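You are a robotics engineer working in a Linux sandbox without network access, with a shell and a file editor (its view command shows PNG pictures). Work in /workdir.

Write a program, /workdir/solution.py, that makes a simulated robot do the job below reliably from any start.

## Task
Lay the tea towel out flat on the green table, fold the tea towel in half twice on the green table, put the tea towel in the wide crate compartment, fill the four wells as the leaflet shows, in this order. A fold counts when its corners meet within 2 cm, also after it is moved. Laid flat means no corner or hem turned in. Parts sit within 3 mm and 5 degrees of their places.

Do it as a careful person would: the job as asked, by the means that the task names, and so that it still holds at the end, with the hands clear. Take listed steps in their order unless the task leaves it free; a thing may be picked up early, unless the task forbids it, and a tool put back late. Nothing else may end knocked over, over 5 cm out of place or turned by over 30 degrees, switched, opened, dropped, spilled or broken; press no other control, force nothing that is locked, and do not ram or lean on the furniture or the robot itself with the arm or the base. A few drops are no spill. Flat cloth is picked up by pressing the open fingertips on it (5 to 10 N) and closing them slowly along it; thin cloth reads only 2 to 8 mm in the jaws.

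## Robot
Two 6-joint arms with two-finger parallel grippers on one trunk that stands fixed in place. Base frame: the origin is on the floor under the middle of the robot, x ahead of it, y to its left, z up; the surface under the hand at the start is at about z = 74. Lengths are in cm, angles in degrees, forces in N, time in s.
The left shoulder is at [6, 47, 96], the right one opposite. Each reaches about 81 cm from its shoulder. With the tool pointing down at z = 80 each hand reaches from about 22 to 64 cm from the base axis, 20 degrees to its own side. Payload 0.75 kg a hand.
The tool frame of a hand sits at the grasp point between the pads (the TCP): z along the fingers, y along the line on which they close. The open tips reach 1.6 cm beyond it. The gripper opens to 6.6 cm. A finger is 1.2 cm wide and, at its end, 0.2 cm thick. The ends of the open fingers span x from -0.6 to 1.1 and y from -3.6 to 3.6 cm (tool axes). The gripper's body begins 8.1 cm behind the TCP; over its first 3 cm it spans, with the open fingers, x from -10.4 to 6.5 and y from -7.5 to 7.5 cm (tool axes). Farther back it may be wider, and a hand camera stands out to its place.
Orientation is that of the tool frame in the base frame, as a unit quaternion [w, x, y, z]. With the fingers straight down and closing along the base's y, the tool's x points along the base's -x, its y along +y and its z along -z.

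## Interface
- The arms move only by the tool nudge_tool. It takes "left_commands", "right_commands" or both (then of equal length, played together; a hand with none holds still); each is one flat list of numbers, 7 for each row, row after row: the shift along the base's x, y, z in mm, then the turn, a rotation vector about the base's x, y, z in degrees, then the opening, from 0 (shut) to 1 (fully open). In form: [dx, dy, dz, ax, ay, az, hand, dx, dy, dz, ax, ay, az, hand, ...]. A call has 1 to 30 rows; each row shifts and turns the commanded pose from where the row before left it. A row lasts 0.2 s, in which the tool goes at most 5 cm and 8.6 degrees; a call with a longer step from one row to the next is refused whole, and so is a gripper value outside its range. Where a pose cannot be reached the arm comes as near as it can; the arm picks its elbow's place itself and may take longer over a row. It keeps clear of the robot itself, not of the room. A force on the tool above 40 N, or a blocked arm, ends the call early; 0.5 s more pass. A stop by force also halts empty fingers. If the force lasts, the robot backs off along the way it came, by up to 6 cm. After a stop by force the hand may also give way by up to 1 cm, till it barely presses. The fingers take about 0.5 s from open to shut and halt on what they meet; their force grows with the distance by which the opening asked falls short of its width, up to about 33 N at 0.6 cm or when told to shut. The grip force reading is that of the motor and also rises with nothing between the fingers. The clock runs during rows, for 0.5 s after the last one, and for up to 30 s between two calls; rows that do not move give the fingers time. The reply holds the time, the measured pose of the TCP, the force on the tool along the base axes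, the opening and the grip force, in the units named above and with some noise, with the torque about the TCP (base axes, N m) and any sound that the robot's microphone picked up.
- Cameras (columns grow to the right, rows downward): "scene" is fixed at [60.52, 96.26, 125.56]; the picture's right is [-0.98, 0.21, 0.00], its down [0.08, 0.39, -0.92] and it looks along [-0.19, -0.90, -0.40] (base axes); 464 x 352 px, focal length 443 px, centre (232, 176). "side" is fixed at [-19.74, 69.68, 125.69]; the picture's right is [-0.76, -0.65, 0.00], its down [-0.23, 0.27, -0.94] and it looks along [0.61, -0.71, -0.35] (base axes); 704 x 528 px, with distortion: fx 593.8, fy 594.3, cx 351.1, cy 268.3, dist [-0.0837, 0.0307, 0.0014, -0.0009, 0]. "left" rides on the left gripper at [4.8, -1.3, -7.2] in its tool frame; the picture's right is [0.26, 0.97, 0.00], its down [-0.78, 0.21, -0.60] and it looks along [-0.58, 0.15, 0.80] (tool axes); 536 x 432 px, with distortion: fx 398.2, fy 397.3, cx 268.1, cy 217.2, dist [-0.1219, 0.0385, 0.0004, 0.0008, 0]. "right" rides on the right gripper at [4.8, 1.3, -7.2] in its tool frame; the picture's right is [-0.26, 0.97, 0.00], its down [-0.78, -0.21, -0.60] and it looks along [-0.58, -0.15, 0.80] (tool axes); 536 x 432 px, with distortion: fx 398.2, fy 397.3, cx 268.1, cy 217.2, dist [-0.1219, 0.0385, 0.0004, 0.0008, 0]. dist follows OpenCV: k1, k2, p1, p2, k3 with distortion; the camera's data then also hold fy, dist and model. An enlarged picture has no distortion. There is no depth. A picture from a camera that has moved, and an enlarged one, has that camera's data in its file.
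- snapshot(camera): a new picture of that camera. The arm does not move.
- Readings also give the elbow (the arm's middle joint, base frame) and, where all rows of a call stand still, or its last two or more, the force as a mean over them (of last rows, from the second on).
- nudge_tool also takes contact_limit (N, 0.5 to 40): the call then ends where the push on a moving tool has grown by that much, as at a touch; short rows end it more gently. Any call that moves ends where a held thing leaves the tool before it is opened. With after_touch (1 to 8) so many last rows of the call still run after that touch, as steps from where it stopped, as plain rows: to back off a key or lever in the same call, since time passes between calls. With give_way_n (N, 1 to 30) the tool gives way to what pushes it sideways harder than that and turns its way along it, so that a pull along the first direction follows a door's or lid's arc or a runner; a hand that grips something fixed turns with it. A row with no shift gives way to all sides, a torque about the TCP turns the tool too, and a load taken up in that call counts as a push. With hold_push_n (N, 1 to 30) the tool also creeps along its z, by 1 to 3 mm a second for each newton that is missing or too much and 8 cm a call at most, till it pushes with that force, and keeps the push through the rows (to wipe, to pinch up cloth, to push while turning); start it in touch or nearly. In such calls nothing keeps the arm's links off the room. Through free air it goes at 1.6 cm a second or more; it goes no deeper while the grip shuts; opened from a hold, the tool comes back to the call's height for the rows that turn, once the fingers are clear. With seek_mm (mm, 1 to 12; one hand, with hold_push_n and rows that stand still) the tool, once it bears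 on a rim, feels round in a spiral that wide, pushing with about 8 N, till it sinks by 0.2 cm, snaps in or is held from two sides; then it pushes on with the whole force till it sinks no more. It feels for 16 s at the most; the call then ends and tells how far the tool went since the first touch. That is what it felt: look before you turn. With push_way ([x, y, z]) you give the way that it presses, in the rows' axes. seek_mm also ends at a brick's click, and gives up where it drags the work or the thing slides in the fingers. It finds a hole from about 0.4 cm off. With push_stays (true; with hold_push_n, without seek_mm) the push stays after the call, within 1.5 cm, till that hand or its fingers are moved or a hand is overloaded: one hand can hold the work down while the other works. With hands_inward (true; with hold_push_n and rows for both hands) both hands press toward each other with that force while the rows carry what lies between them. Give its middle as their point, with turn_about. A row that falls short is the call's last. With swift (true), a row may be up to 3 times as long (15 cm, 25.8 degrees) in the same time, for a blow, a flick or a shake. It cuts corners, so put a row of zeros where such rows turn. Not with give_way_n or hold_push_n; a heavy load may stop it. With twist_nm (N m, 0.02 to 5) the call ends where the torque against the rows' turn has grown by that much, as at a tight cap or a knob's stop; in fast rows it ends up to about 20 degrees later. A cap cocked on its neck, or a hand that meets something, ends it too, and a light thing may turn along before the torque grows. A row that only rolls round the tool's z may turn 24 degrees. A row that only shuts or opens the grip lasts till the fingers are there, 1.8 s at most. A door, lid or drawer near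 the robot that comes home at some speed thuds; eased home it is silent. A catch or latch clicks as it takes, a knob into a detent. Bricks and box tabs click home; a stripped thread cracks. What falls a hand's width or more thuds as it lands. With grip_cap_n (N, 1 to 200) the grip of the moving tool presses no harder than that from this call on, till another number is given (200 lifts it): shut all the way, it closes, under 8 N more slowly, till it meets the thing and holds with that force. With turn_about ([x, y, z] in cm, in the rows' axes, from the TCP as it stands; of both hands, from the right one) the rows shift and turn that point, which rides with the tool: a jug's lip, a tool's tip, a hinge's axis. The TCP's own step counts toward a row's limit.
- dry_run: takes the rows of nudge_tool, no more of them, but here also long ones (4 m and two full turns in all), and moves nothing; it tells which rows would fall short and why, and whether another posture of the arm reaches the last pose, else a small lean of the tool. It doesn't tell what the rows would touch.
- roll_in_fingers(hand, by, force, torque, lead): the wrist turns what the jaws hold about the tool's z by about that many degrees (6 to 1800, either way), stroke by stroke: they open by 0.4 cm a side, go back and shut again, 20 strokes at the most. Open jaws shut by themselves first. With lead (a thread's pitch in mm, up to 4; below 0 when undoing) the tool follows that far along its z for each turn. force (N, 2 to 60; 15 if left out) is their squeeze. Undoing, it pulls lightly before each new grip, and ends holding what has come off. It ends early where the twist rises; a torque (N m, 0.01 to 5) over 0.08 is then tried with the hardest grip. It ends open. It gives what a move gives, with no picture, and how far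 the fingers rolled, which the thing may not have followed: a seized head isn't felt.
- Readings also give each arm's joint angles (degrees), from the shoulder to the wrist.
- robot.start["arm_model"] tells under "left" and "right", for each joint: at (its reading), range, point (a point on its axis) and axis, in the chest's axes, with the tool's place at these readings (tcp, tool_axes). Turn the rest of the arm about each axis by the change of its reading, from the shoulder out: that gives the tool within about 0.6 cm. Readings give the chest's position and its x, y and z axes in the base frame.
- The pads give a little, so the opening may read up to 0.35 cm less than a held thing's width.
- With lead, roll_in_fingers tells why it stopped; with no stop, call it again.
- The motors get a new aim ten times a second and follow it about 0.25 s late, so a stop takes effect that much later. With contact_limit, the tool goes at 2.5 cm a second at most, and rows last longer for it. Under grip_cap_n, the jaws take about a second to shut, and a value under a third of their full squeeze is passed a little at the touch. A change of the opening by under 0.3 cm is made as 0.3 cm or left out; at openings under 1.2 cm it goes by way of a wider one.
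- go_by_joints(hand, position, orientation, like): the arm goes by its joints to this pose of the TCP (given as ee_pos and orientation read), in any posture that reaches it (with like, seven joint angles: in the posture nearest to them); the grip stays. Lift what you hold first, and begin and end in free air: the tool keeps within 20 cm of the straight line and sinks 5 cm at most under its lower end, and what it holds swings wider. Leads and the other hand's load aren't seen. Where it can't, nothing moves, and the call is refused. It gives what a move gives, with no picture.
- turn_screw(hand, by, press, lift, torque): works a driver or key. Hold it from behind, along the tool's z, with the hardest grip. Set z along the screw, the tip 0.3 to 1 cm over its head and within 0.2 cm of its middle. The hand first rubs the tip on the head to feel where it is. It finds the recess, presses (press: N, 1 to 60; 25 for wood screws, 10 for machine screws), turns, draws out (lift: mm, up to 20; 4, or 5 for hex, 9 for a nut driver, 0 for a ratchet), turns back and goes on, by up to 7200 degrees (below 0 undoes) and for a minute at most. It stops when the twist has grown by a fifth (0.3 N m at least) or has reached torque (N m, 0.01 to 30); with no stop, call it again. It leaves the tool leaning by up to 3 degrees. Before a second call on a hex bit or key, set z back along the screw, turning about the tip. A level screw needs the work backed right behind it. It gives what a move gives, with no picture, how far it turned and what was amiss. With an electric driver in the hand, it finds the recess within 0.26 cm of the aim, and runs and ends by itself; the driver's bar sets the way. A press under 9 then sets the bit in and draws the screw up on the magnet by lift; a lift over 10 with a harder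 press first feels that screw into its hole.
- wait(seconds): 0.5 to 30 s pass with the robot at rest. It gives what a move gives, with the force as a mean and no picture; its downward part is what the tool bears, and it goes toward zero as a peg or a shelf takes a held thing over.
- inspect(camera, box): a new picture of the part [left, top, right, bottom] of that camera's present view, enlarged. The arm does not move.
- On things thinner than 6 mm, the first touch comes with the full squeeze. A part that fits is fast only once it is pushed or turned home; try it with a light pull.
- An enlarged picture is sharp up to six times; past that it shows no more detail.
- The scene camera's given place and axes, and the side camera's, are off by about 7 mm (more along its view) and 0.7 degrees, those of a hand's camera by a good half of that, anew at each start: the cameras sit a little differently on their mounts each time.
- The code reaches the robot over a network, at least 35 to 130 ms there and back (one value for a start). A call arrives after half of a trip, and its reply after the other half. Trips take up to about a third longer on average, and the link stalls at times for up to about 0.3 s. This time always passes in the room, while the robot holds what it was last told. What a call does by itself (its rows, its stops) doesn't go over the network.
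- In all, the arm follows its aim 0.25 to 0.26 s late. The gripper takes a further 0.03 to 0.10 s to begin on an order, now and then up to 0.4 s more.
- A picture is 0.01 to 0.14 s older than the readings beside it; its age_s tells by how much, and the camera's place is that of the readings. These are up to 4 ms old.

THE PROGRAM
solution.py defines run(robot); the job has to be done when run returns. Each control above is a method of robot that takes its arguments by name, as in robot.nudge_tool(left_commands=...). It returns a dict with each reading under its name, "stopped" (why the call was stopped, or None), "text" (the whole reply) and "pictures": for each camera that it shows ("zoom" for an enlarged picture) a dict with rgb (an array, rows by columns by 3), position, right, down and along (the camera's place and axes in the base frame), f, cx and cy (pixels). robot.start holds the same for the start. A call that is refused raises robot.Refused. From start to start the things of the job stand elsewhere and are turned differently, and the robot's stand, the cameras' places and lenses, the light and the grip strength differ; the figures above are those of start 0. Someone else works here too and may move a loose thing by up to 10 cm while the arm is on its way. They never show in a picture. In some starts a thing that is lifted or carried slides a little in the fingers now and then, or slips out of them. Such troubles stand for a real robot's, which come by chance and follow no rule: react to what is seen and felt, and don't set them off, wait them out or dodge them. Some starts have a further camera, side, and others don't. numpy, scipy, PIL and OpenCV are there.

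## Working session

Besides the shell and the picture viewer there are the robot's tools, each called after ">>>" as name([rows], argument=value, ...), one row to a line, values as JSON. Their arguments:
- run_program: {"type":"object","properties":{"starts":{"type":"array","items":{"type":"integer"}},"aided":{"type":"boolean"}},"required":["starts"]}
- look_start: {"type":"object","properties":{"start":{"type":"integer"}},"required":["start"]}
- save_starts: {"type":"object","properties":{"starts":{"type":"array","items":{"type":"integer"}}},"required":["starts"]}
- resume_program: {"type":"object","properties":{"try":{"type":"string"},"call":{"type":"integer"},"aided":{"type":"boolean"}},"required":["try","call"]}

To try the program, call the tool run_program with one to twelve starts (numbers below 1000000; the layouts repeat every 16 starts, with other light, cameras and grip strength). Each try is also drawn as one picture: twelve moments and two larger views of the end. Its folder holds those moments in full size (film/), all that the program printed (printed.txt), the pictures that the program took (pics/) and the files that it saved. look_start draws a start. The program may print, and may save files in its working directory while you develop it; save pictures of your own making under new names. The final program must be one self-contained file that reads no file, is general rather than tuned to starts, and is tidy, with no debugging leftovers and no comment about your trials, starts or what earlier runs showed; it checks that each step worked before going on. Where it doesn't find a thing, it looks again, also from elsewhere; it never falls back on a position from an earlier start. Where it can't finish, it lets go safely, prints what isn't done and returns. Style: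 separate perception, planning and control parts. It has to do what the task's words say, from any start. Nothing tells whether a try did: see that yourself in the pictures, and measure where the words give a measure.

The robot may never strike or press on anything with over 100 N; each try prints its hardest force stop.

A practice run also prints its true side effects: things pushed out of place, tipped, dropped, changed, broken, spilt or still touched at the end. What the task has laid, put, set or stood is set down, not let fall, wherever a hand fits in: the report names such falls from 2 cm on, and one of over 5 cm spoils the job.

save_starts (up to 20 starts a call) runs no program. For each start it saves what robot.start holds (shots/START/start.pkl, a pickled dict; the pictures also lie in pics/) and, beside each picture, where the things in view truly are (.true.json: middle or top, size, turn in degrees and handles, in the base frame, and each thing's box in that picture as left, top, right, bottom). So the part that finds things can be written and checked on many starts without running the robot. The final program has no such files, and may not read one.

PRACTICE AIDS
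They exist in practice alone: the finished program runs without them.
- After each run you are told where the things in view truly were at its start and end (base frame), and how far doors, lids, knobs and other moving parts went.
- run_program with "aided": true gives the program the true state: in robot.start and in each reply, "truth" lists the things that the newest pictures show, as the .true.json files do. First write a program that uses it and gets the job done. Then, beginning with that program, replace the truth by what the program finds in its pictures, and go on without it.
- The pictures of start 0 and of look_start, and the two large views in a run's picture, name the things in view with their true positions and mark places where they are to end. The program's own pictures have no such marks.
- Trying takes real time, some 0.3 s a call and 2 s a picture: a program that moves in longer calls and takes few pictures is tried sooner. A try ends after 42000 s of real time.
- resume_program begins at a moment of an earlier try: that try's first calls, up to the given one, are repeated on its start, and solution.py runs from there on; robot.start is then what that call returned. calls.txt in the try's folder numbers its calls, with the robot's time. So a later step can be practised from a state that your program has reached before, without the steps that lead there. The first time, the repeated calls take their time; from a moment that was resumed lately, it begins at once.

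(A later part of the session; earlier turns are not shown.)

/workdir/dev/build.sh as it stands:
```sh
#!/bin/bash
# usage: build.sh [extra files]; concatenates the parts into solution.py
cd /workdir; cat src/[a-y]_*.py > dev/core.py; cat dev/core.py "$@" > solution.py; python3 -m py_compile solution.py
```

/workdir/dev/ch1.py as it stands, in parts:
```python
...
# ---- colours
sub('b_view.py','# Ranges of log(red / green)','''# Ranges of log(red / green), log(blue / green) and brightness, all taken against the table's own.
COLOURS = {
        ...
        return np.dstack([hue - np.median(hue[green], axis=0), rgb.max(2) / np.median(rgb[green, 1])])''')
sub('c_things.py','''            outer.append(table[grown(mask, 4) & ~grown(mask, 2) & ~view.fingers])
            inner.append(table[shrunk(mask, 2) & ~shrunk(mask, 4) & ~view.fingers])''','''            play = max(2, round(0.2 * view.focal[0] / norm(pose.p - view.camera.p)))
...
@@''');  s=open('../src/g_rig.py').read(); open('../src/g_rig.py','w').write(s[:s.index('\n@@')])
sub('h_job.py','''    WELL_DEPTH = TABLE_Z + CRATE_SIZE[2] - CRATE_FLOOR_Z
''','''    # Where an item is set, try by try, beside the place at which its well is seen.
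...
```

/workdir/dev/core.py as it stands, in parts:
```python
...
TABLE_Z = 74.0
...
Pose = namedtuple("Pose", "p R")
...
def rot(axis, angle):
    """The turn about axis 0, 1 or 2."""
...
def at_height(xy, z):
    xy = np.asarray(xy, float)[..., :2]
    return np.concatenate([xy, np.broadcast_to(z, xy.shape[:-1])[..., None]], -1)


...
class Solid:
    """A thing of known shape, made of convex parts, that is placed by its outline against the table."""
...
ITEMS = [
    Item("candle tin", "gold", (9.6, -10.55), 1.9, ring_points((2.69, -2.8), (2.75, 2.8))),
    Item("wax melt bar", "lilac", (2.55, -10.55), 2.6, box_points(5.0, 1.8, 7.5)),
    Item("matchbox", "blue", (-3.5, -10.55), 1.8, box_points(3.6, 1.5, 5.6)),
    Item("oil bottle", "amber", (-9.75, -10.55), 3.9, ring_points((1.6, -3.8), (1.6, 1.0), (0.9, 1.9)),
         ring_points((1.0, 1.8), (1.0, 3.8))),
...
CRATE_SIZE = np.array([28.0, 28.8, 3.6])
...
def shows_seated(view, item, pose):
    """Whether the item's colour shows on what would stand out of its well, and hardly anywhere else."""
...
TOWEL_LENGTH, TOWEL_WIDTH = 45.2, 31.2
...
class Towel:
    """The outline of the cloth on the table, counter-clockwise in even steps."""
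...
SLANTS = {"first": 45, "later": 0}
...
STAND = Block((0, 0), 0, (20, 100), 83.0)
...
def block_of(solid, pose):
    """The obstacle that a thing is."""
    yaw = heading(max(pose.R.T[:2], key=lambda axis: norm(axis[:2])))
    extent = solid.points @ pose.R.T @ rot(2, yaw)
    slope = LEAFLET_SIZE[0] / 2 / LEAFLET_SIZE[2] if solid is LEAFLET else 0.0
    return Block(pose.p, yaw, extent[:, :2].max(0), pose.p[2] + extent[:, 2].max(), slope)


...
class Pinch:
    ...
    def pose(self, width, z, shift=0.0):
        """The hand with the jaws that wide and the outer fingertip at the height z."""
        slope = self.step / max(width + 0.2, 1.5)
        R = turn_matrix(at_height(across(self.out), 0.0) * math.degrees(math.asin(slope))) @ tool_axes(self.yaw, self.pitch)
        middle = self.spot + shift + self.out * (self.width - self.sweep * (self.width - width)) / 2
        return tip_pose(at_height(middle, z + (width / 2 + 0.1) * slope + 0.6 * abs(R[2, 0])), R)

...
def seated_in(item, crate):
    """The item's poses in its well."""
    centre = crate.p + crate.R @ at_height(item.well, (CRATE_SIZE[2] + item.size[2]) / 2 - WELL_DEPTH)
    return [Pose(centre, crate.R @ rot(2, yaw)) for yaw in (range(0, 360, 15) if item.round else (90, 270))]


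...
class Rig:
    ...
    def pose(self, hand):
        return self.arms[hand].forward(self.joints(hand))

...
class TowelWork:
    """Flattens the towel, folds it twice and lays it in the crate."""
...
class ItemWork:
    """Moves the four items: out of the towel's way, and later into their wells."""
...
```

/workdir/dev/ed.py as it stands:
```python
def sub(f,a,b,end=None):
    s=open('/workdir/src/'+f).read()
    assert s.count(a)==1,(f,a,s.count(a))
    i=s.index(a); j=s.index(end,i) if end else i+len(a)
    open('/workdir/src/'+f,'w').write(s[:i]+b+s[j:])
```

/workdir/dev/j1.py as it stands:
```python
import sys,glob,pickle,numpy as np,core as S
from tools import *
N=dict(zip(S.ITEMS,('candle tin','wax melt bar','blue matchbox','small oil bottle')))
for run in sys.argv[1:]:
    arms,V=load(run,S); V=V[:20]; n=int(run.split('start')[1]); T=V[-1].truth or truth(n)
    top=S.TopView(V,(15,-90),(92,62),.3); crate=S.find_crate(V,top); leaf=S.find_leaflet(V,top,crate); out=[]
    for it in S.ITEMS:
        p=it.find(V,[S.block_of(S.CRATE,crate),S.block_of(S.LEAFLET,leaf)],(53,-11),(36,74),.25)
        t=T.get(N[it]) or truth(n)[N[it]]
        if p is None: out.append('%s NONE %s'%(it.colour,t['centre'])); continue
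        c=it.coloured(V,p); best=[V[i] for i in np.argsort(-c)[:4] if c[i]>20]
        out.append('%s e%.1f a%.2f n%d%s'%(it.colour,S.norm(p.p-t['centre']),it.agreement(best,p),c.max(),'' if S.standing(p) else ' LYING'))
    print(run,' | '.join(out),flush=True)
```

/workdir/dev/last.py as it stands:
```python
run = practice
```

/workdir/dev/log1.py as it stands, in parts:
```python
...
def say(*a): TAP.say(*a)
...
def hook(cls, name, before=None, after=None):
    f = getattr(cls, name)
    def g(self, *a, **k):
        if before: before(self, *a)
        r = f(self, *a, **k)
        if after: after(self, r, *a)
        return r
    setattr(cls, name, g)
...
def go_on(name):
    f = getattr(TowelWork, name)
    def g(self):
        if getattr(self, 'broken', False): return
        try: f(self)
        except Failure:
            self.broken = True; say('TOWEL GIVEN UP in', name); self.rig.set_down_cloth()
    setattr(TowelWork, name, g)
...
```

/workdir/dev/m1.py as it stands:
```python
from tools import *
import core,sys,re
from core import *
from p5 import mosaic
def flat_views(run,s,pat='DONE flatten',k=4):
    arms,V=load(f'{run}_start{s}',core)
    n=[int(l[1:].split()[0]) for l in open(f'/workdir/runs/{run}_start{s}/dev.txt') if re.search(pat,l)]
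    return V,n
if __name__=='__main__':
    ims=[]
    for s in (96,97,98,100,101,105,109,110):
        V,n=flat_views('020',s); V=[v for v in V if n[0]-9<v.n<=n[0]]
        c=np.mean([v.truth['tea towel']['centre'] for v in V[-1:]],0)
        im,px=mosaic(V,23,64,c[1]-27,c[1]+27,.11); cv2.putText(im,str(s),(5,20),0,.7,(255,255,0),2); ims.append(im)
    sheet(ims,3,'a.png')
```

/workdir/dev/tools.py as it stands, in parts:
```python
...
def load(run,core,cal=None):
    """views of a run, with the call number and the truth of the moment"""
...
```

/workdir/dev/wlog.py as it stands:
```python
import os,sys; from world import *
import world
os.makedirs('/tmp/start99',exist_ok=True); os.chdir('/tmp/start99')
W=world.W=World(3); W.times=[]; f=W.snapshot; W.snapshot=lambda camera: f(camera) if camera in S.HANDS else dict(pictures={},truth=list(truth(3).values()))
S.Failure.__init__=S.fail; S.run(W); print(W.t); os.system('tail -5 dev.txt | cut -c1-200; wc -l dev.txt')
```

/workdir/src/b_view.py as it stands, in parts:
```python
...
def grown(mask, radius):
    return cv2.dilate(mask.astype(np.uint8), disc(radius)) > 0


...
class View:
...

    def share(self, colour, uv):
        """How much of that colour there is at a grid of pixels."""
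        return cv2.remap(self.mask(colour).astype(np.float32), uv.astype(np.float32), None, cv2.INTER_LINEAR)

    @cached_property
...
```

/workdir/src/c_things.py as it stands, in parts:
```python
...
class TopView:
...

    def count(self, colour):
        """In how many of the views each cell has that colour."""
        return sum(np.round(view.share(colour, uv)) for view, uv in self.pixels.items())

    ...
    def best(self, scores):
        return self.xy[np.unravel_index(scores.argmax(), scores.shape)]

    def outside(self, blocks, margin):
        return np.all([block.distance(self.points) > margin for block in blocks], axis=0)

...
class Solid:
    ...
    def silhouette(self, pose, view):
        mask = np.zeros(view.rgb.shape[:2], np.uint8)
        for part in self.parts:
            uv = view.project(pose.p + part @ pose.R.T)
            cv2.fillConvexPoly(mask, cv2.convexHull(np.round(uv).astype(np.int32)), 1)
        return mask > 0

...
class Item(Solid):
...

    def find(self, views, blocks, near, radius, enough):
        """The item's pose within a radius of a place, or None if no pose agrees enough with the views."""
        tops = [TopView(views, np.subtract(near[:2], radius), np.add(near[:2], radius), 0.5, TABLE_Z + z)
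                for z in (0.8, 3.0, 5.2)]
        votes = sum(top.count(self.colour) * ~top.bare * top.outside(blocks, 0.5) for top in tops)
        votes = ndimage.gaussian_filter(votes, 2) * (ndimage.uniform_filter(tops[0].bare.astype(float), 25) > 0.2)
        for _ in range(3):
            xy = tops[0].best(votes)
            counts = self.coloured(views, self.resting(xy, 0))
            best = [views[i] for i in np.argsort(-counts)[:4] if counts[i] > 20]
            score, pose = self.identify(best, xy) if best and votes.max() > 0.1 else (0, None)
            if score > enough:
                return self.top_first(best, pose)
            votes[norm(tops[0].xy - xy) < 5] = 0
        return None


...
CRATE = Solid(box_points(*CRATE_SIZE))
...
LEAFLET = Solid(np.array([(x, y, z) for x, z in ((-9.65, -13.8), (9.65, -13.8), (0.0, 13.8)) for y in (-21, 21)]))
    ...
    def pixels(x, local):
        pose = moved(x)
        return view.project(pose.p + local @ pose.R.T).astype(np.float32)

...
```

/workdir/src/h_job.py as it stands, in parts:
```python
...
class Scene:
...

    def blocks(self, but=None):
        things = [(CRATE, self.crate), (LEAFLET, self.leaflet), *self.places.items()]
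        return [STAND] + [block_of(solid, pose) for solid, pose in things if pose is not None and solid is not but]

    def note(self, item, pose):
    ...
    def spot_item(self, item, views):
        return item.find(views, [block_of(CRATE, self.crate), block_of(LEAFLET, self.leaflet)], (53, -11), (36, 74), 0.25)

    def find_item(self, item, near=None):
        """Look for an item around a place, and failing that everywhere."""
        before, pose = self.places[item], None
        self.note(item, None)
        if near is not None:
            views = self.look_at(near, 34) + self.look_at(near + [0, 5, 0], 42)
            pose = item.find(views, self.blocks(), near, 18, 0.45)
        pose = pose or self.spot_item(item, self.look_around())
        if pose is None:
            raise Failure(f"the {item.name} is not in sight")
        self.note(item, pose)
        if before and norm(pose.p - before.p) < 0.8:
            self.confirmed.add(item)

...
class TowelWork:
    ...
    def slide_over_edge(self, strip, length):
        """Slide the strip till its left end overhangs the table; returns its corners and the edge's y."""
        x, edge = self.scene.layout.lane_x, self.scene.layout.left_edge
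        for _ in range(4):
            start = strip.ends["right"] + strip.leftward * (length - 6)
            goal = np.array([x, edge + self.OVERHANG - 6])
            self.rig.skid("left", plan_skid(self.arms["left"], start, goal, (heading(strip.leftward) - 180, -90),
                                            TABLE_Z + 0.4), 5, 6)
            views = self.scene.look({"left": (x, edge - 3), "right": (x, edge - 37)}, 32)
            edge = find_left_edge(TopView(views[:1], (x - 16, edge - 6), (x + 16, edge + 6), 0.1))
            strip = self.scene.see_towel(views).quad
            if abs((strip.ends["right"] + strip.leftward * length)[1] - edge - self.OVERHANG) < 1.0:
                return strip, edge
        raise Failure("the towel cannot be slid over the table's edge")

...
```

View /workdir/view/a.png

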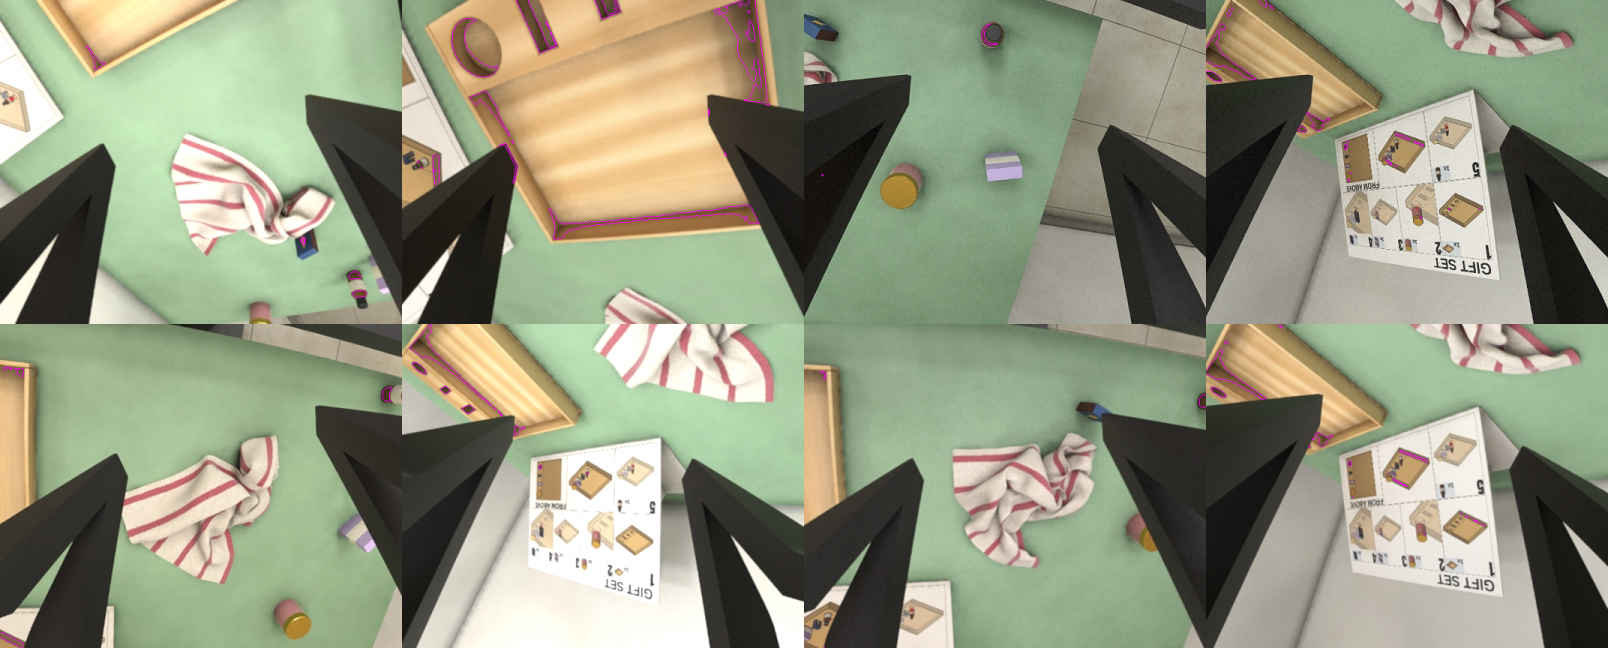

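```bash
cd /workdir/dev; cat > ch2.py <<'E'
from ed import sub
sub('b_view.py' if 'def share' in open('/workdir/src/b_view.py').read() else 'a_base.py','''    def share(self, colour, uv):
        """How much of that colour there is at a grid of pixels."""
        return cv2.remap(self.mask(colour).astype(np.float32), uv.astype(np.float32), None, cv2.INTER_LINEAR)
''','''    def share(self, colour, uv, others=()):
        """How much of that colour there is at a grid of pixels, apart from what is on other things."""
        mask = self.mask(colour)
        if others:
            mask = mask & ~grown(np.any([solid.silhouette(pose, self) for solid, pose in others], axis=0), 5)
        return cv2.remap(mask.astype(np.float32), uv.astype(np.float32), None, cv2.INTER_LINEAR)
''')
sub('c_things.py','''    def count(self, colour):
        """In how many of the views each cell has that colour."""
        return sum(np.round(view.share(colour, uv)) for''','''    def count(self, colour, others=()):
        """In how many of the views each cell has that colour."""
        return sum(np.round(view.share(colour, uv, others)) for''')
sub('c_things.py','def find(self, views, blocks, near, radius, enough):','def find(self, views, others, near, radius):')
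sub('c_things.py','top.count(self.colour) * ~top.bare * top.outside(blocks, 0.5) for top in tops','top.count(self.colour, others) * ~top.bare for top in tops')
sub('c_things.py','''        for _ in range(3):
            xy = tops[0].best(votes)''','''        for _ in range(4):
            xy = tops[0].best(votes)''')
sub('c_things.py','if score > enough:','if score > 0.45:')
sub('h_job.py','''    def blocks(self, but=None):
        things = [(CRATE, self.crate), (LEAFLET, self.leaflet), *self.places.items()]
        return [STAND] + [block_of(solid, pose) for solid, pose in things if pose is not None and solid is not but]
''','''    def things(self, but=None):
        things = [(CRATE, self.crate), (LEAFLET, self.leaflet), *self.places.items()]
        return [(solid, pose) for solid, pose in things if pose is not None and solid is not but]

    def blocks(self, but=None):
        return [STAND, *itertools.starmap(block_of, self.things(but))]
''')
sub('h_job.py','item.find(views, [block_of(CRATE, self.crate), block_of(LEAFLET, self.leaflet)], (53, -11), (36, 74), 0.25)','item.find(views, self.things(), (53, -11), (36, 74))')
sub('h_job.py','item.find(views, self.blocks(), near, 18, 0.45)','item.find(views, self.things(), near, 18)')
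E
python3 ch2.py; cd ..; dev/build.sh; cd dev; sed -i 's/\[S.block_of(S.CRATE,crate),S.block_of(S.LEAFLET,leaf)\],(53,-11),(36,74),.25)/[(S.CRATE,crate),(S.LEAFLET,leaf)],(53,-11),(36,74))/' j1.py
export OMP_NUM_THREADS=1 OPENBLAS_NUM_THREADS=1; cd /workdir/runs; A=$(ls -d 020_*); B=$(ls -d 024_*); cd ../dev; (python3 j1.py $A > /tmp/a.txt 2>&1 &  python3 j1.py $B > /tmp/b.txt 2>&1; wait); cat /tmp/a.txt /tmp/b.txt | sed 's/gold.*amber/amber/' | paste - -; cat /tmp/a.txt /tmp/b.txt | grep -c -E "NONE|LYING"; cat i3.py
```

```text
020_start100 amber e0.2 a0.97 n419	020_start101 amber e0.9 a0.84 n287
020_start102 amber e0.6 a0.90 n642	020_start104 amber e0.2 a0.89 n514
020_start105 amber e0.4 a0.93 n155	020_start106 amber e0.5 a0.97 n542
020_start107 amber e0.7 a0.94 n187	020_start109 amber e0.4 a0.87 n579
020_start110 amber e0.3 a0.93 n857	020_start96 amber e0.7 a0.94 n549
020_start97 amber e0.1 a0.92 n649	020_start98 amber e0.1 a0.93 n721
024_start112 amber e0.4 a0.96 n532	024_start113 amber e0.2 a0.88 n641
024_start114 amber e0.3 a0.96 n912	024_start115 amber e1.0 a0.86 n600
024_start116 amber e0.2 a0.93 n452	024_start118 amber e0.4 a0.97 n601
024_start120 amber e0.0 a0.94 n610	024_start121 amber e0.3 a0.95 n141
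024_start122 amber e0.5 a0.88 n518	024_start124 amber e0.4 a0.83 n540
024_start125 amber e0.4 a0.92 n699	024_start126 amber e0.2 a0.61 n735
0
from m1 import *
NAMES = dict(zip(ITEMS, ('candle tin', 'wax melt bar', 'blue matchbox', 'small oil bottle'))); ims=[]
for f in sorted(glob.glob('/workdir/runs/02[04]*/dev.txt')):
    M=re.findall(r'\[(\d+) [^\]]*\] FAILURE the (.*) is not where it was',open(f).read())
    if not M: continue
    run=f.split('/')[-2]; arms,V=load(run,core)
    for n,name in M:
        it=[i for i in ITEMS if i.name==name][0]; v=[v for v in V if v.n<=int(n)][-1]; t=v.truth[NAMES[it]]
        pose=it.fit([v],it.resting(t['centre'],t['yaw']),1.); im=v.rgb.copy()
        cv2.drawContours(im,cv2.findContours(it.silhouette(pose,v).astype(np.uint8),0,1)[0],-1,(0,0,255),1); cv2.drawContours(im,cv2.findContours(v.fingers.astype(np.uint8),0,1)[0],-1,(255,0,255),1)
        t0=[w for w in V if w.n<v.n][-1].truth[NAMES[it]]
        cv2.putText(im,f'{run[:3]} {run[9:]} ag {it.agreement([v],pose):.2f} col {it.coloured([v],pose)[0]} mv {norm(np.subtract(t["centre"],t0["centre"])):.1f}',(5,30),0,.8,(255,255,0),2); ims.append(cv2.resize(im,None,fx=.6,fy=.6,interpolation=cv2.INTER_AREA))
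print(len(ims)); sheet(ims[:20],5,'a.png')
```

```bash
cd /workdir/dev; export OMP_NUM_THREADS=1; python3 i3.py; cat > j3.py <<'E'
from m1 import *
NAMES = dict(zip(ITEMS, ('candle tin', 'wax melt bar', 'blue matchbox', 'small oil bottle')))
for f in sorted(glob.glob('/workdir/runs/020*/dev.txt')):
    txt=open(f).read(); M=re.findall(r'\[(\d+) [^\]]*\] seated\? (\w+)\n[^\n]*final (\w+ \w+)',txt)
    if not M: continue
    run=f.split('/')[-2]; arms,V=load(run,core); out=[]
    for n,ok,name in M:
        it=[i for i in ITEMS if i.name.startswith(name)][0] if not name.startswith('matchbox') else ITEMS[2]; v=[v for v in V if v.n<=int(n)][-1]
        W=re.findall(r'\[(\d+) [^\]]*\] wells \[(.*?)\] (\S+)',txt); w=[w for w in W if int(w[0])<int(n)][-1]
        crate=Pose(np.array(w[1].split(),float),rot(2,float(w[2]))); pose=seated_in(it,crate)[0]
        points = pose.p + it.points @ pose.R.T; above = at_height(points, np.maximum(points[:, 2], TABLE_Z + CRATE_SIZE[2]))
        o = Solid(above).silhouette(Pose(np.zeros(3), np.eye(3)), v); c = v.mask(it.colour)
        out.append('%s %s->%s %.2f %.2f'%(it.colour,ok[0],str(shows_seated(v,it,pose))[0],c[o].mean(),c[grown(o,40)&~grown(o,10)].sum()/(c[o].sum()+1)))
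    print(run,out)
E
sed -i 's/final (\\w+ \\w+)/final (\\w+)/' j3.py; python3 j3.py
```

```text
26
020_start100 ['gold T->T 0.74 0.00', 'lilac T->T 0.65 0.00']
020_start101 ['gold T->T 0.76 0.00', 'lilac T->T 0.59 0.00', 'blue T->T 0.49 0.00', 'amber T->T 0.31 0.10']
020_start109 ['gold T->T 0.79 0.00', 'lilac T->T 0.41 0.00', 'blue T->T 0.50 0.00', 'amber T->T 0.32 0.03']
020_start96 ['gold T->T 0.82 0.00', 'lilac T->T 0.62 0.00', 'blue T->T 0.50 0.00', 'amber T->T 0.30 0.06']
020_start97 ['gold T->T 0.79 0.00', 'lilac T->T 0.62 0.00', 'blue T->T 0.49 0.00', 'amber T->T 0.31 0.07']
020_start98 ['gold F->F 0.41 0.45']
```

View /workdir/view/a.png

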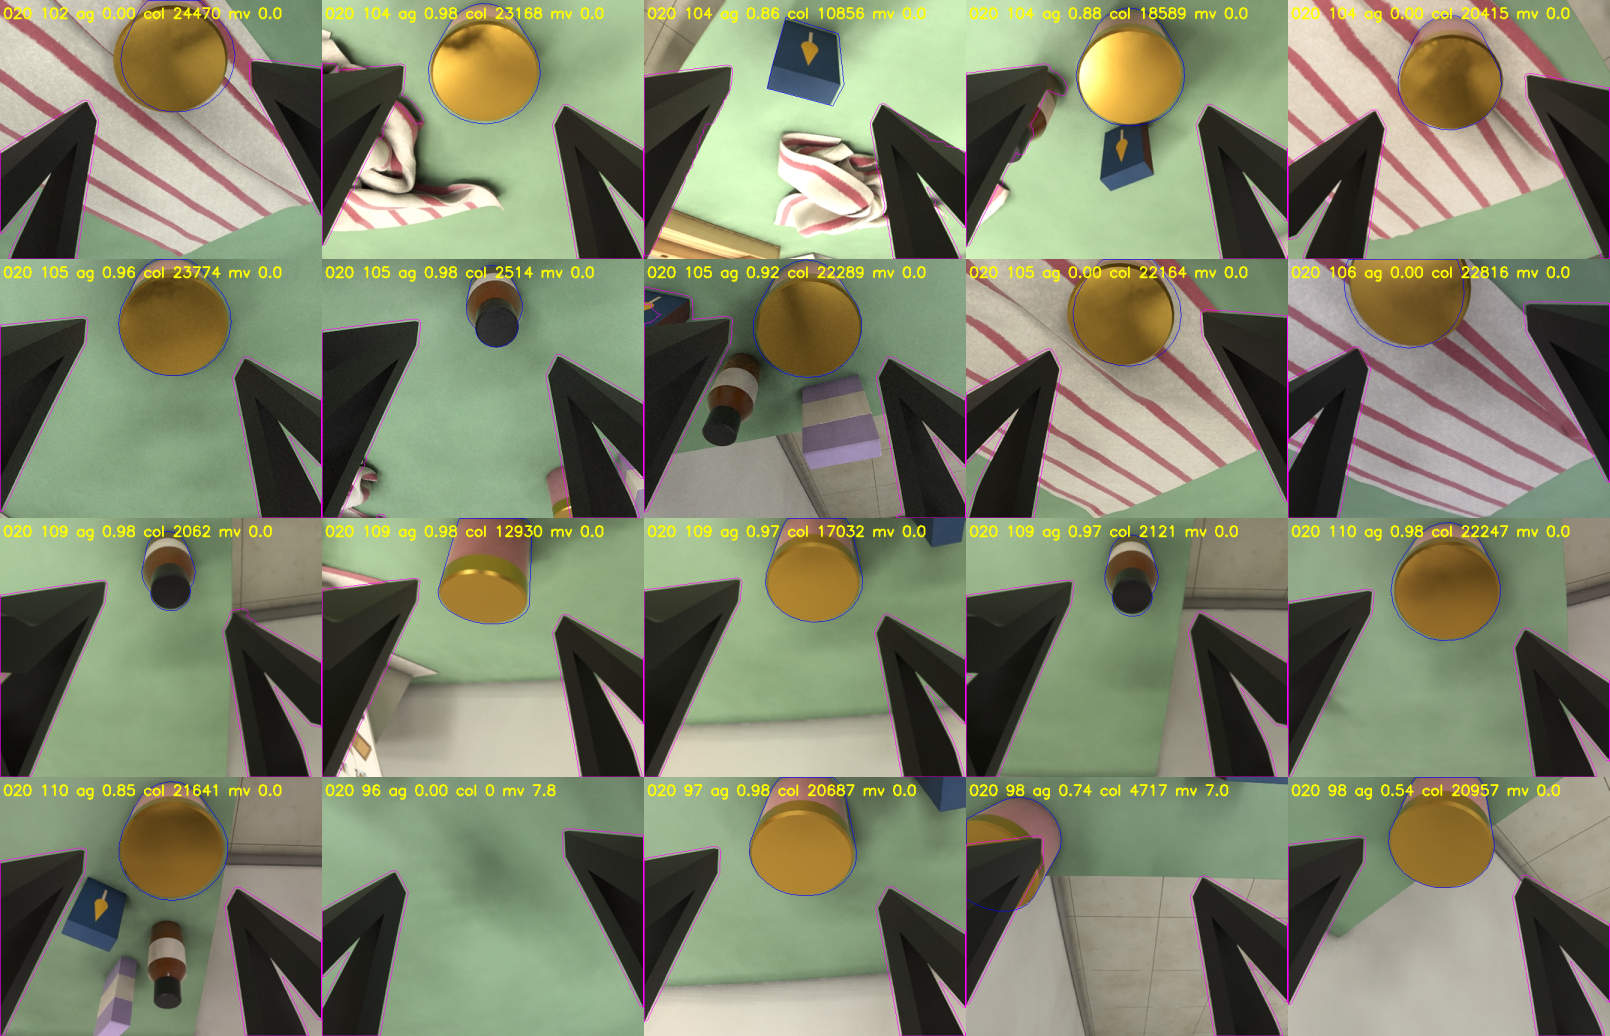

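```bash
cd /workdir/dev; cat > v25.py <<'E'
def variant(n):
    global SCOOP_SHIFT
    SLANTS['first'] = (0, 45, 90)[n % 3]; SLANTS['later'] = (0, 45, 90)[n // 3 % 3]
    SCOOP_SHIFT = (0.0, 2.0)[n % 2]; TowelWork.DROP = 1.0; say('variant', SLANTS, 'shift', SCOOP_SHIFT)
    for name in ('flatten', 'fold_lengthwise', 'fold_across', 'pack'): go_on(name)
    f = TowelWork.choose_hem; state = dict(n=0, forced=False)
    def limited(s, t):
        state['n'] += 1
        if state['n'] > 5: raise KeyboardInterrupt
        return f(s, t)
    TowelWork.choose_hem = limited
    m = Towel.measures
    def measures(s, L, W, tol):
        r = m(s, L, W, tol)
        if r and W == TOWEL_WIDTH and state['n'] < 2 and not state['forced']:
            state['forced'] = True; say('FLAT, pass forced'); return False
        return r
    Towel.measures = measures
    hook(TowelWork, 'flatten', lambda s: state.update(work=s))
    w = ItemWork.fill_well
    ItemWork.fill_well = lambda s, it: None if getattr(state['work'], 'broken', False) else w(s, it)
E
cd ..; dev/build.sh dev/devkit.py dev/log1.py dev/v25.py dev/last.py; cd dev; python3 wlog.py 2>&1 | tail -20 | cut -c1-220; grep -c FAILURE /tmp/start99/dev.txt; grep FAILURE /tmp/start99/dev.txt | head -5 | cut -c1-200
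```

```text
[389 512s 15r] down r tip [ 32.3  -44.6   79.14] err [ 0.01 -0.07  0.02] op 3.0341948126939644 F [ 0.5 -0.3  0.2]
[393 514s 15r] put True oil bottle [48.1, 42.6, 77.8] yaw -111.0 tilt 0 est err [-15.82 -87.2    1.46] dyaw -39 up 1
[396 518s 15r] seated? True
[396 518s 15r] final oil bottle [48.1, 42.6, 77.8] yaw -111.0 tilt 0 
[396 518s 15r] DONE fill_well oil bottle
173 dev.txt
  released candle tin from 0.8 up 1.00
  released wax melt bar from 0.8 up 1.00
  released matchbox from 0.9 up 1.00
  released oil bottle from 0.9 up 1.00
521.5999999999996
0
```

>>> run_program(starts=[128,129,130,131,132,133,134,135,137,139,141,142], aided=true)

```text
start 128: the program ran to its end; ended at 722 s after 508 calls; force stops 0; side effects: none; picture: runs/025_start128/film.png
truly, at the start (base frame, cm): tea towel middle [50.5, -1.8, 75.9], its own corners [[42.8, 6.0, 74.1], [51.4, 5.0, 74.1], [61.1, 6.0, 74.1], [52.5, -19.1, 74.2]], 28% lying open; green table top [54.9, -14.0, 74.0], turned 90.0 degrees; wide crate compartment top [42.0, -40.5, 74.5], turned -90.0 degrees; candle tin middle [71.5, 28.7, 76.8], turned -127.0 degrees; wax melt bar middle [50.0, 11.7, 77.7], turned -149.0 degrees; blue matchbox middle [51.9, 35.8, 76.8], turned 110.0 degrees; small oil bottle middle [39.9, 23.8, 77.8], turned 53.0 degrees; gift crate middle [42.0, -44.0, 75.8], turned -90.0 degrees
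truly, at the end (base frame, cm): tea towel middle [41.9, -40.6, 74.9], its own corners [[52.8, -47.9, 74.6], [52.9, -47.6, 74.7], [52.4, -48.6, 74.9], [52.1, -48.6, 75.1]], 26% lying open; green table top [54.9, -14.0, 74.0], turned 90.0 degrees; wide crate compartment top [42.1, -40.5, 74.5], turned -90.0 degrees; candle tin middle [51.6, -54.6, 78.2], turned 117.0 degrees; wax melt bar middle [44.7, -54.7, 79.1], turned -90.0 degrees; blue matchbox middle [38.6, -54.7, 78.2], turned -90.0 degrees; small oil bottle middle [32.4, -54.7, 79.2], turned -55.0 degrees; gift crate middle [42.1, -44.0, 75.8], turned -90.0 degrees

start 129: the program ran to its end; ended at 338 s after 237 calls; force stops 0; side effects: none; picture: runs/025_start129/film.png
truly, at the start (base frame, cm): tea towel middle [45.1, -7.6, 75.8], its own corners [[36.3, -1.5, 74.1], [44.1, -1.4, 74.1], [51.6, 3.2, 74.1], [53.2, -23.7, 74.2]], 29% lying open; green table top [54.9, -19.0, 74.0], turned 90.0 degrees; wide crate compartment top [42.0, -45.5, 74.5], turned -90.0 degrees; candle tin middle [57.5, 0.9, 76.8], turned 67.0 degrees; wax melt bar middle [54.2, 16.1, 77.7], turned 75.0 degrees; blue matchbox middle [39.7, 16.6, 76.8], turned -89.0 degrees; small oil bottle middle [34.4, 24.8, 77.8], turned -76.0 degrees; gift crate middle [42.0, -49.0, 75.8], turned -90.0 degrees; leaflet middle [70.7, -44.4, 87.3], turned -80.0 degrees
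truly, at the end (base frame, cm): tea towel middle [39.1, -2.3, 74.2], its own corners [[55.5, -24.4, 74.1], [24.9, -24.9, 74.2], [22.9, 19.2, 74.2], [51.2, 20.2, 74.3]], 98% lying open; green table top [54.9, -19.0, 74.0], turned 90.0 degrees; wide crate compartment top [42.0, -45.5, 74.5], turned -90.0 degrees; candle tin middle [66.8, 36.1, 76.8], turned 29.0 degrees; wax melt bar middle [53.6, 28.5, 77.7], turned 150.0 degrees; blue matchbox middle [60.5, 32.7, 76.8], turned 1.0 degrees; small oil bottle middle [53.6, 36.5, 77.8], turned -49.0 degrees
700, in flatten
    hem, pull = self.choose_hem(towel)
                ~~~~~~~~~~~~~~~^^^^^^^
  File "solution.py", line 2196, in limited
    if state['n'] > 5: raise KeyboardInterrupt
                       ^^^^^^^^^^^^^^^^^^^^^^^
KeyboardInterrupt

start 130: the program ran to its end; ended at 642 s after 457 calls; force stops 0; side effects: none; picture: runs/025_start130/film.png
truly, at the start (base frame, cm): tea towel middle [40.2, 4.6, 76.0], its own corners [[38.1, 15.3, 74.1], [43.4, 9.9, 74.1], [56.4, 0.1, 76.7], [33.0, -10.7, 74.3]], 27% lying open; green table top [55.0, -4.0, 74.0], turned 90.0 degrees; wide crate compartment top [42.0, -30.5, 74.5], turned -90.0 degrees; candle tin middle [48.5, 20.4, 76.8], turned 151.0 degrees; wax melt bar middle [69.0, 23.9, 77.7], turned 103.0 degrees; blue matchbox middle [47.5, 49.8, 76.8], turned 152.0 degrees; small oil bottle middle [30.1, 22.2, 77.8], turned -166.0 degrees; gift crate middle [42.0, -34.0, 75.8], turned -90.0 degrees
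truly, at the end (base frame, cm): tea towel middle [41.8, -30.7, 75.1], its own corners [[52.9, -35.3, 74.6], [50.8, -38.8, 74.6], [51.9, -39.1, 74.7], [51.2, -39.6, 74.6]], 26% lying open; green table top [55.0, -4.0, 74.0], turned 90.0 degrees; wide crate compartment top [42.2, -30.5, 74.5], turned -90.0 degrees; candle tin middle [51.8, -44.6, 78.2], turned -14.0 degrees; wax melt bar middle [44.9, -44.6, 79.1], turned -90.0 degrees; blue matchbox middle [38.8, -44.6, 78.2], turned 90.0 degrees; small oil bottle middle [32.4, -44.7, 79.2], turned 102.0 degrees; gift crate middle [42.2, -34.0, 75.8], turned -90.0 degrees; leaflet middle [72.6, -39.8, 87.3], turned -85.0 degrees
Stopped: the oil bottle is not in sight. Not done: put the oil bottle in its well.

start 131: the program ran to its end; ended at 440 s after 306 calls; force stops 0; side effects: none; picture: runs/025_start131/film.png
truly, at the start (base frame, cm): tea towel middle [43.0, 4.9, 75.8], its own corners [[34.0, 12.1, 74.1], [42.1, 11.3, 74.1], [55.5, 14.3, 74.1], [46.7, -12.0, 74.1]], 29% lying open; green table top [54.9, -4.0, 74.0], turned 90.0 degrees; wide crate compartment top [42.0, -30.5, 74.5], turned -90.0 degrees; candle tin middle [43.8, 35.1, 76.8], turned 0.0 degrees; wax melt bar middle [58.6, 25.2, 77.7], turned -157.0 degrees; blue matchbox middle [29.1, 26.2, 76.8], turned 148.0 degrees; small oil bottle middle [48.1, 42.6, 77.8], turned -111.0 degrees; gift crate middle [42.0, -34.0, 75.8], turned -90.0 degrees
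truly, at the end (base frame, cm): tea towel middle [45.7, 14.2, 74.2], its own corners [[60.3, -8.6, 74.2], [33.6, -7.0, 74.1], [30.9, 37.3, 74.1], [61.7, 35.8, 74.1]], 98% lying open; green table top [54.9, -4.0, 74.0], turned 90.0 degrees; wide crate compartment top [42.0, -30.5, 74.5], turned -90.0 degrees; candle tin middle [58.8, 40.1, 76.8], turned -14.0 degrees; wax melt bar middle [61.3, 50.8, 77.7], turned -180.0 degrees; blue matchbox middle [65.1, 44.2, 76.8], turned -120.0 degrees; small oil bottle middle [54.8, 46.5, 77.8], turned -144.0 degrees; gift crate middle [42.0, -34.0, 75.8], turned -90.0 degrees
700, in flatten
    hem, pull = self.choose_hem(towel)
                ~~~~~~~~~~~~~~~^^^^^^^
  File "solution.py", line 2196, in limited
    if state['n'] > 5: raise KeyboardInterrupt
                       ^^^^^^^^^^^^^^^^^^^^^^^
KeyboardInterrupt

start 132: the program ran to its end; ended at 405 s after 300 calls; force stops 0; side effects: none; picture: runs/025_start132/film.png
truly, at the start (base frame, cm): tea towel middle [43.8, -0.6, 75.9], its own corners [[40.7, 9.6, 74.1], [47.0, 5.1, 74.1], [60.6, -2.6, 74.1], [37.7, -12.9, 74.1]], 26% lying open; green table top [55.0, -14.0, 74.0], turned 90.0 degrees; wide crate compartment top [42.0, -40.5, 74.5], turned -90.0 degrees; candle tin middle [64.4, 16.4, 76.8], turned -4.0 degrees; wax melt bar middle [56.0, 16.8, 77.7], turned 164.0 degrees; blue matchbox middle [50.8, 38.8, 76.8], turned 65.0 degrees; small oil bottle middle [30.1, 7.4, 77.8], turned 166.0 degrees
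truly, at the end (base frame, cm): tea towel middle [41.7, 3.1, 74.3], its own corners [[53.4, -20.4, 74.1], [25.6, -18.0, 74.4], [27.2, 18.4, 74.1], [54.6, 23.1, 75.6]], 87% lying open; green table top [55.0, -14.0, 74.0], turned 90.0 degrees; wide crate compartment top [42.0, -40.5, 74.5], turned -90.0 degrees; candle tin middle [60.9, 37.3, 76.8], turned 40.0 degrees; wax melt bar middle [54.7, 33.4, 77.7], turned 165.0 degrees; blue matchbox middle [54.6, 41.3, 76.8], turned 90.0 degrees; small oil bottle middle [61.4, 29.6, 77.8], turned 161.0 degrees; gift crate middle [42.0, -44.0, 75.8], turned -90.0 degrees; leaflet middle [71.5, -48.3, 87.3], turned -78.0 degrees
700, in flatten
    hem, pull = self.choose_hem(towel)
                ~~~~~~~~~~~~~~~^^^^^^^
  File "solution.py", line 2196, in limited
    if state['n'] > 5: raise KeyboardInterrupt
                       ^^^^^^^^^^^^^^^^^^^^^^^
KeyboardInterrupt

start 133: the program ran to its end; ended at 392 s after 286 calls; force stops 0; side effects: none; picture: runs/025_start133/film.png
truly, at the start (base frame, cm): tea towel middle [46.5, 11.8, 75.9], its own corners [[38.0, 18.8, 74.1], [46.6, 19.0, 74.1], [59.7, 20.2, 76.7], [50.5, -5.7, 74.1]], 28% lying open; green table top [55.0, -4.0, 74.0], turned 90.0 degrees; wide crate compartment top [42.0, -30.5, 74.5], turned -90.0 degrees; candle tin middle [59.0, 48.4, 76.8], turned -82.0 degrees; wax melt bar middle [28.0, 35.3, 77.7], turned -161.0 degrees; blue matchbox middle [40.5, 21.9, 76.8], turned -156.0 degrees; small oil bottle middle [34.4, 40.6, 77.8], turned -174.0 degrees
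truly, at the end (base frame, cm): tea towel middle [40.5, 11.1, 74.3], its own corners [[47.6, -10.9, 74.1], [25.4, -9.3, 74.5], [25.7, 34.3, 74.1], [56.5, 31.6, 75.7]], 91% lying open; green table top [55.0, -4.0, 74.0], turned 90.0 degrees; wide crate compartment top [42.0, -30.5, 74.5], turned -90.0 degrees; candle tin middle [59.0, 48.4, 76.8], turned -82.0 degrees; wax melt bar middle [60.3, 40.3, 77.7], turned 165.0 degrees; blue matchbox middle [66.1, 45.9, 76.8], turned -165.0 degrees; small oil bottle middle [53.2, 43.3, 77.8], turned -160.0 degrees; gift crate middle [42.0, -34.0, 75.8], turned -90.0 degrees
700, in flatten
    hem, pull = self.choose_hem(towel)
                ~~~~~~~~~~~~~~~^^^^^^^
  File "solution.py", line 2196, in limited
    if state['n'] > 5: raise KeyboardInterrupt
                       ^^^^^^^^^^^^^^^^^^^^^^^
KeyboardInterrupt

start 134: the program ran to its end; ended at 342 s after 239 calls; force stops 0; side effects: none; picture: runs/025_start134/film.png
truly, at the start (base frame, cm): tea towel middle [41.2, -7.5, 76.1], its own corners [[38.7, 3.1, 74.1], [44.6, -3.3, 74.1], [57.5, -8.8, 74.1], [32.8, -22.6, 74.1]], 29% lying open; green table top [54.9, -14.0, 74.0], turned 90.0 degrees; wide crate compartment top [42.0, -40.5, 74.5], turned -90.0 degrees; candle tin middle [32.9, 11.3, 76.8], turned 174.0 degrees; wax melt bar middle [48.1, 15.2, 77.7], turned 45.0 degrees; blue matchbox middle [60.3, 23.0, 76.8], turned -25.0 degrees; small oil bottle middle [54.2, 32.1, 77.8], turned -123.0 degrees; gift crate middle [42.0, -44.0, 75.8], turned -90.0 degrees
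truly, at the end (base frame, cm): tea towel middle [40.2, 1.7, 74.5], its own corners [[49.4, -20.7, 74.1], [26.4, -21.5, 74.1], [24.5, 23.6, 74.4], [53.5, 23.3, 74.2]], 84% lying open; green table top [54.9, -14.0, 74.0], turned 90.0 degrees; wide crate compartment top [42.0, -40.5, 74.5], turned -90.0 degrees; candle tin middle [63.3, 30.6, 76.8], turned 176.0 degrees; wax melt bar middle [59.9, 37.7, 77.7], turned -15.0 degrees; blue matchbox middle [53.4, 41.7, 76.8], turned 1.0 degrees; small oil bottle middle [54.2, 32.1, 77.8], turned -123.0 degrees; gift crate middle [42.0, -44.0, 75.8], turned -90.0 degrees; leaflet middle [72.0, -43.5, 87.3], turned -94.0 degrees
700, in flatten
    hem, pull = self.choose_hem(towel)
                ~~~~~~~~~~~~~~~^^^^^^^
  File "solution.py", line 2196, in limited
    if state['n'] > 5: raise KeyboardInterrupt
                       ^^^^^^^^^^^^^^^^^^^^^^^
KeyboardInterrupt

start 135: the program ran to its end; ended at 476 s after 333 calls; force stops 0; side effects: none; picture: runs/025_start135/film.png
truly, at the start (base frame, cm): tea towel middle [49.7, 1.8, 76.2], its own corners [[46.1, 12.2, 74.1], [52.5, 6.7, 74.1], [59.0, 3.2, 75.4], [42.0, -9.7, 74.1]], 24% lying open; green table top [54.9, -14.0, 74.0], turned 90.0 degrees; wide crate compartment top [42.0, -40.5, 74.5], turned -90.0 degrees; candle tin middle [39.1, 13.1, 76.8], turned 41.0 degrees; wax melt bar middle [36.2, 33.6, 77.7], turned 130.0 degrees; blue matchbox middle [31.3, 22.7, 76.8], turned -164.0 degrees; small oil bottle middle [69.1, 20.7, 77.8], turned -74.0 degrees; gift crate middle [42.0, -44.0, 75.8], turned -90.0 degrees
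truly, at the end (base frame, cm): tea towel middle [37.6, -29.6, 75.7], its own corners [[30.1, -22.3, 74.1], [30.3, -22.3, 74.2], [42.1, -37.6, 74.6], [48.5, -42.3, 74.6]], 30% lying open; green table top [54.9, -14.0, 74.0], turned 90.0 degrees; wide crate compartment top [42.0, -40.5, 74.5], turned -90.0 degrees; candle tin middle [63.3, 30.5, 76.8], turned 60.0 degrees; wax melt bar middle [54.5, 41.4, 77.7], turned 179.0 degrees; blue matchbox middle [60.8, 37.2, 76.8], turned 165.0 degrees; small oil bottle middle [54.0, 33.1, 77.8], turned -40.0 degrees; gift crate middle [42.0, -44.0, 75.8], turned -90.0 degrees

start 137: the program ran to its end; ended at 723 s after 516 calls; force stops 0; side effects: none; picture: runs/025_start137/film.png
truly, at the start (base frame, cm): tea towel middle [44.6, -1.0, 75.9], its own corners [[40.7, 9.1, 74.1], [46.8, 5.4, 74.1], [59.8, 1.9, 74.1], [38.5, -13.9, 74.1]], 25% lying open; green table top [54.9, -14.0, 74.0], turned 90.0 degrees; wide crate compartment top [42.0, -40.5, 74.5], turned -90.0 degrees; candle tin middle [51.6, 21.7, 76.8], turned -177.0 degrees; wax melt bar middle [44.8, 36.0, 77.7], turned 108.0 degrees; blue matchbox middle [31.3, 6.9, 76.8], turned 66.0 degrees; small oil bottle middle [27.1, 30.3, 77.8], turned 178.0 degrees
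truly, at the end (base frame, cm): tea towel middle [41.6, -40.9, 75.1], its own corners [[53.5, -48.0, 74.6], [53.4, -46.9, 74.8], [52.3, -47.2, 74.9], [51.2, -48.9, 75.6]], 26% lying open; green table top [54.9, -14.0, 74.0], turned 90.0 degrees; wide crate compartment top [42.0, -40.5, 74.5], turned -90.0 degrees; candle tin middle [51.6, -54.6, 78.2], turned 66.0 degrees; wax melt bar middle [44.5, -54.6, 79.1], turned -90.0 degrees; blue matchbox middle [38.4, -54.6, 78.2], turned -91.0 degrees; small oil bottle middle [32.2, -54.6, 79.2], turned 57.0 degrees; gift crate middle [42.0, -44.0, 75.8], turned -90.0 degrees; leaflet middle [71.6, -34.4, 87.3], turned -88.0 degrees

start 139: the program ran to its end; ended at 727 s after 507 calls; force stops 0; side effects: none; picture: runs/025_start139/film.png
truly, at the start (base frame, cm): tea towel middle [44.9, -1.6, 75.9], its own corners [[39.0, 8.3, 74.1], [46.6, 3.1, 74.1], [61.6, 2.0, 74.1], [45.6, -18.2, 74.2]], 28% lying open; green table top [55.0, -14.0, 74.0], turned 90.0 degrees; wide crate compartment top [42.0, -40.5, 74.5], turned -90.0 degrees; candle tin middle [68.4, 16.6, 76.8], turned 47.0 degrees; wax melt bar middle [49.0, 26.2, 77.7], turned -43.0 degrees; blue matchbox middle [38.2, 23.4, 76.8], turned 172.0 degrees; small oil bottle middle [23.5, 27.4, 77.8], turned 97.0 degrees; gift crate middle [42.0, -44.0, 75.8], turned -90.0 degrees
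truly, at the end (base frame, cm): tea towel middle [42.0, -41.9, 75.3], its own corners [[54.6, -46.3, 74.6], [54.2, -43.7, 74.6], [53.0, -46.8, 74.7], [52.9, -46.5, 75.6]], 24% lying open; green table top [55.0, -14.0, 74.0], turned 90.0 degrees; wide crate compartment top [42.7, -39.6, 74.5], turned -91.0 degrees; candle tin middle [52.0, -53.8, 78.2], turned 13.0 degrees; wax melt bar middle [44.9, -53.7, 79.1], turned 89.0 degrees; blue matchbox middle [38.8, -54.3, 78.8], turned -91.0 degrees; small oil bottle middle [32.6, -53.3, 79.2], turned 86.0 degrees; gift crate middle [42.6, -43.1, 75.8], turned -91.0 degrees

start 141: the program ran to its end; ended at 375 s after 269 calls; force stops 0; side effects: none; picture: runs/025_start141/film.png
truly, at the start (base frame, cm): tea towel middle [49.9, -14.3, 75.9], its own corners [[42.2, -5.7, 74.1], [50.3, -7.7, 74.1], [63.3, -6.8, 74.2], [51.4, -31.2, 74.2]], 29% lying open; green table top [60.0, -19.0, 74.0], turned 90.0 degrees; wide crate compartment top [47.0, -45.5, 74.5], turned -90.0 degrees; candle tin middle [60.8, 4.1, 76.8], turned 57.0 degrees; wax melt bar middle [50.7, 18.4, 77.7], turned 163.0 degrees; blue matchbox middle [30.3, 14.5, 76.8], turned 159.0 degrees; small oil bottle middle [43.5, 35.8, 77.8], turned 35.0 degrees; gift crate middle [47.0, -49.0, 75.8], turned -90.0 degrees
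truly, at the end (base frame, cm): tea towel middle [47.4, -1.6, 74.3], its own corners [[62.4, -24.0, 74.1], [32.2, -23.6, 74.3], [35.3, 20.6, 74.1], [58.6, 14.2, 74.1]], 90% lying open; green table top [60.0, -19.0, 74.0], turned 90.0 degrees; wide crate compartment top [47.0, -45.5, 74.5], turned -90.0 degrees; candle tin middle [65.0, 25.1, 76.8], turned 46.0 degrees; wax melt bar middle [55.8, 28.2, 77.7], turned 164.0 degrees; blue matchbox middle [62.3, 32.5, 76.8], turned 180.0 degrees; small oil bottle middle [55.9, 36.3, 77.8], turned 33.0 degrees
700, in flatten
    hem, pull = self.choose_hem(towel)
                ~~~~~~~~~~~~~~~^^^^^^^
  File "solution.py", line 2196, in limited
    if state['n'] > 5: raise KeyboardInterrupt
                       ^^^^^^^^^^^^^^^^^^^^^^^
KeyboardInterrupt

start 142: the program ran to its end; ended at 315 s after 223 calls; force stops 0; side effects: none; picture: runs/025_start142/film.png
truly, at the start (base frame, cm): tea towel middle [46.5, -15.2, 76.1], its own corners [[42.3, -4.9, 74.1], [49.4, -10.0, 74.1], [59.2, -13.1, 76.9], [40.0, -28.5, 74.2]], 25% lying open; green table top [54.9, -24.0, 74.0], turned 90.0 degrees; wide crate compartment top [42.0, -50.5, 74.5], turned -90.0 degrees; candle tin middle [41.5, 27.8, 76.8], turned 133.0 degrees; wax melt bar middle [37.9, 5.7, 77.7], turned -30.0 degrees; blue matchbox middle [49.1, 9.1, 76.8], turned -135.0 degrees; small oil bottle middle [28.9, 15.4, 77.8], turned -178.0 degrees; gift crate middle [42.0, -54.0, 75.8], turned -90.0 degrees; leaflet middle [67.6, -57.9, 87.3], turned -89.0 degrees
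truly, at the end (base frame, cm): tea towel middle [45.8, -1.8, 74.3], its own corners [[60.1, -25.7, 74.1], [29.0, -22.5, 74.1], [32.8, 22.0, 74.1], [61.1, 19.3, 75.0]], 94% lying open; green table top [54.9, -24.0, 74.0], turned 90.0 degrees; wide crate compartment top [42.0, -50.5, 74.5], turned -90.0 degrees; candle tin middle [53.6, 31.6, 76.8], turned 151.0 degrees; wax melt bar middle [68.5, 25.9, 77.7], turned -30.0 degrees; blue matchbox middle [58.6, 25.4, 76.8], turned -117.0 degrees; small oil bottle middle [63.4, 31.6, 77.8], turned -117.0 degrees
700, in flatten
    hem, pull = self.choose_hem(towel)
                ~~~~~~~~~~~~~~~^^^^^^^
  File "solution.py", line 2196, in limited
    if state['n'] > 5: raise KeyboardInterrupt
                       ^^^^^^^^^^^^^^^^^^^^^^^
KeyboardInterrupt
```

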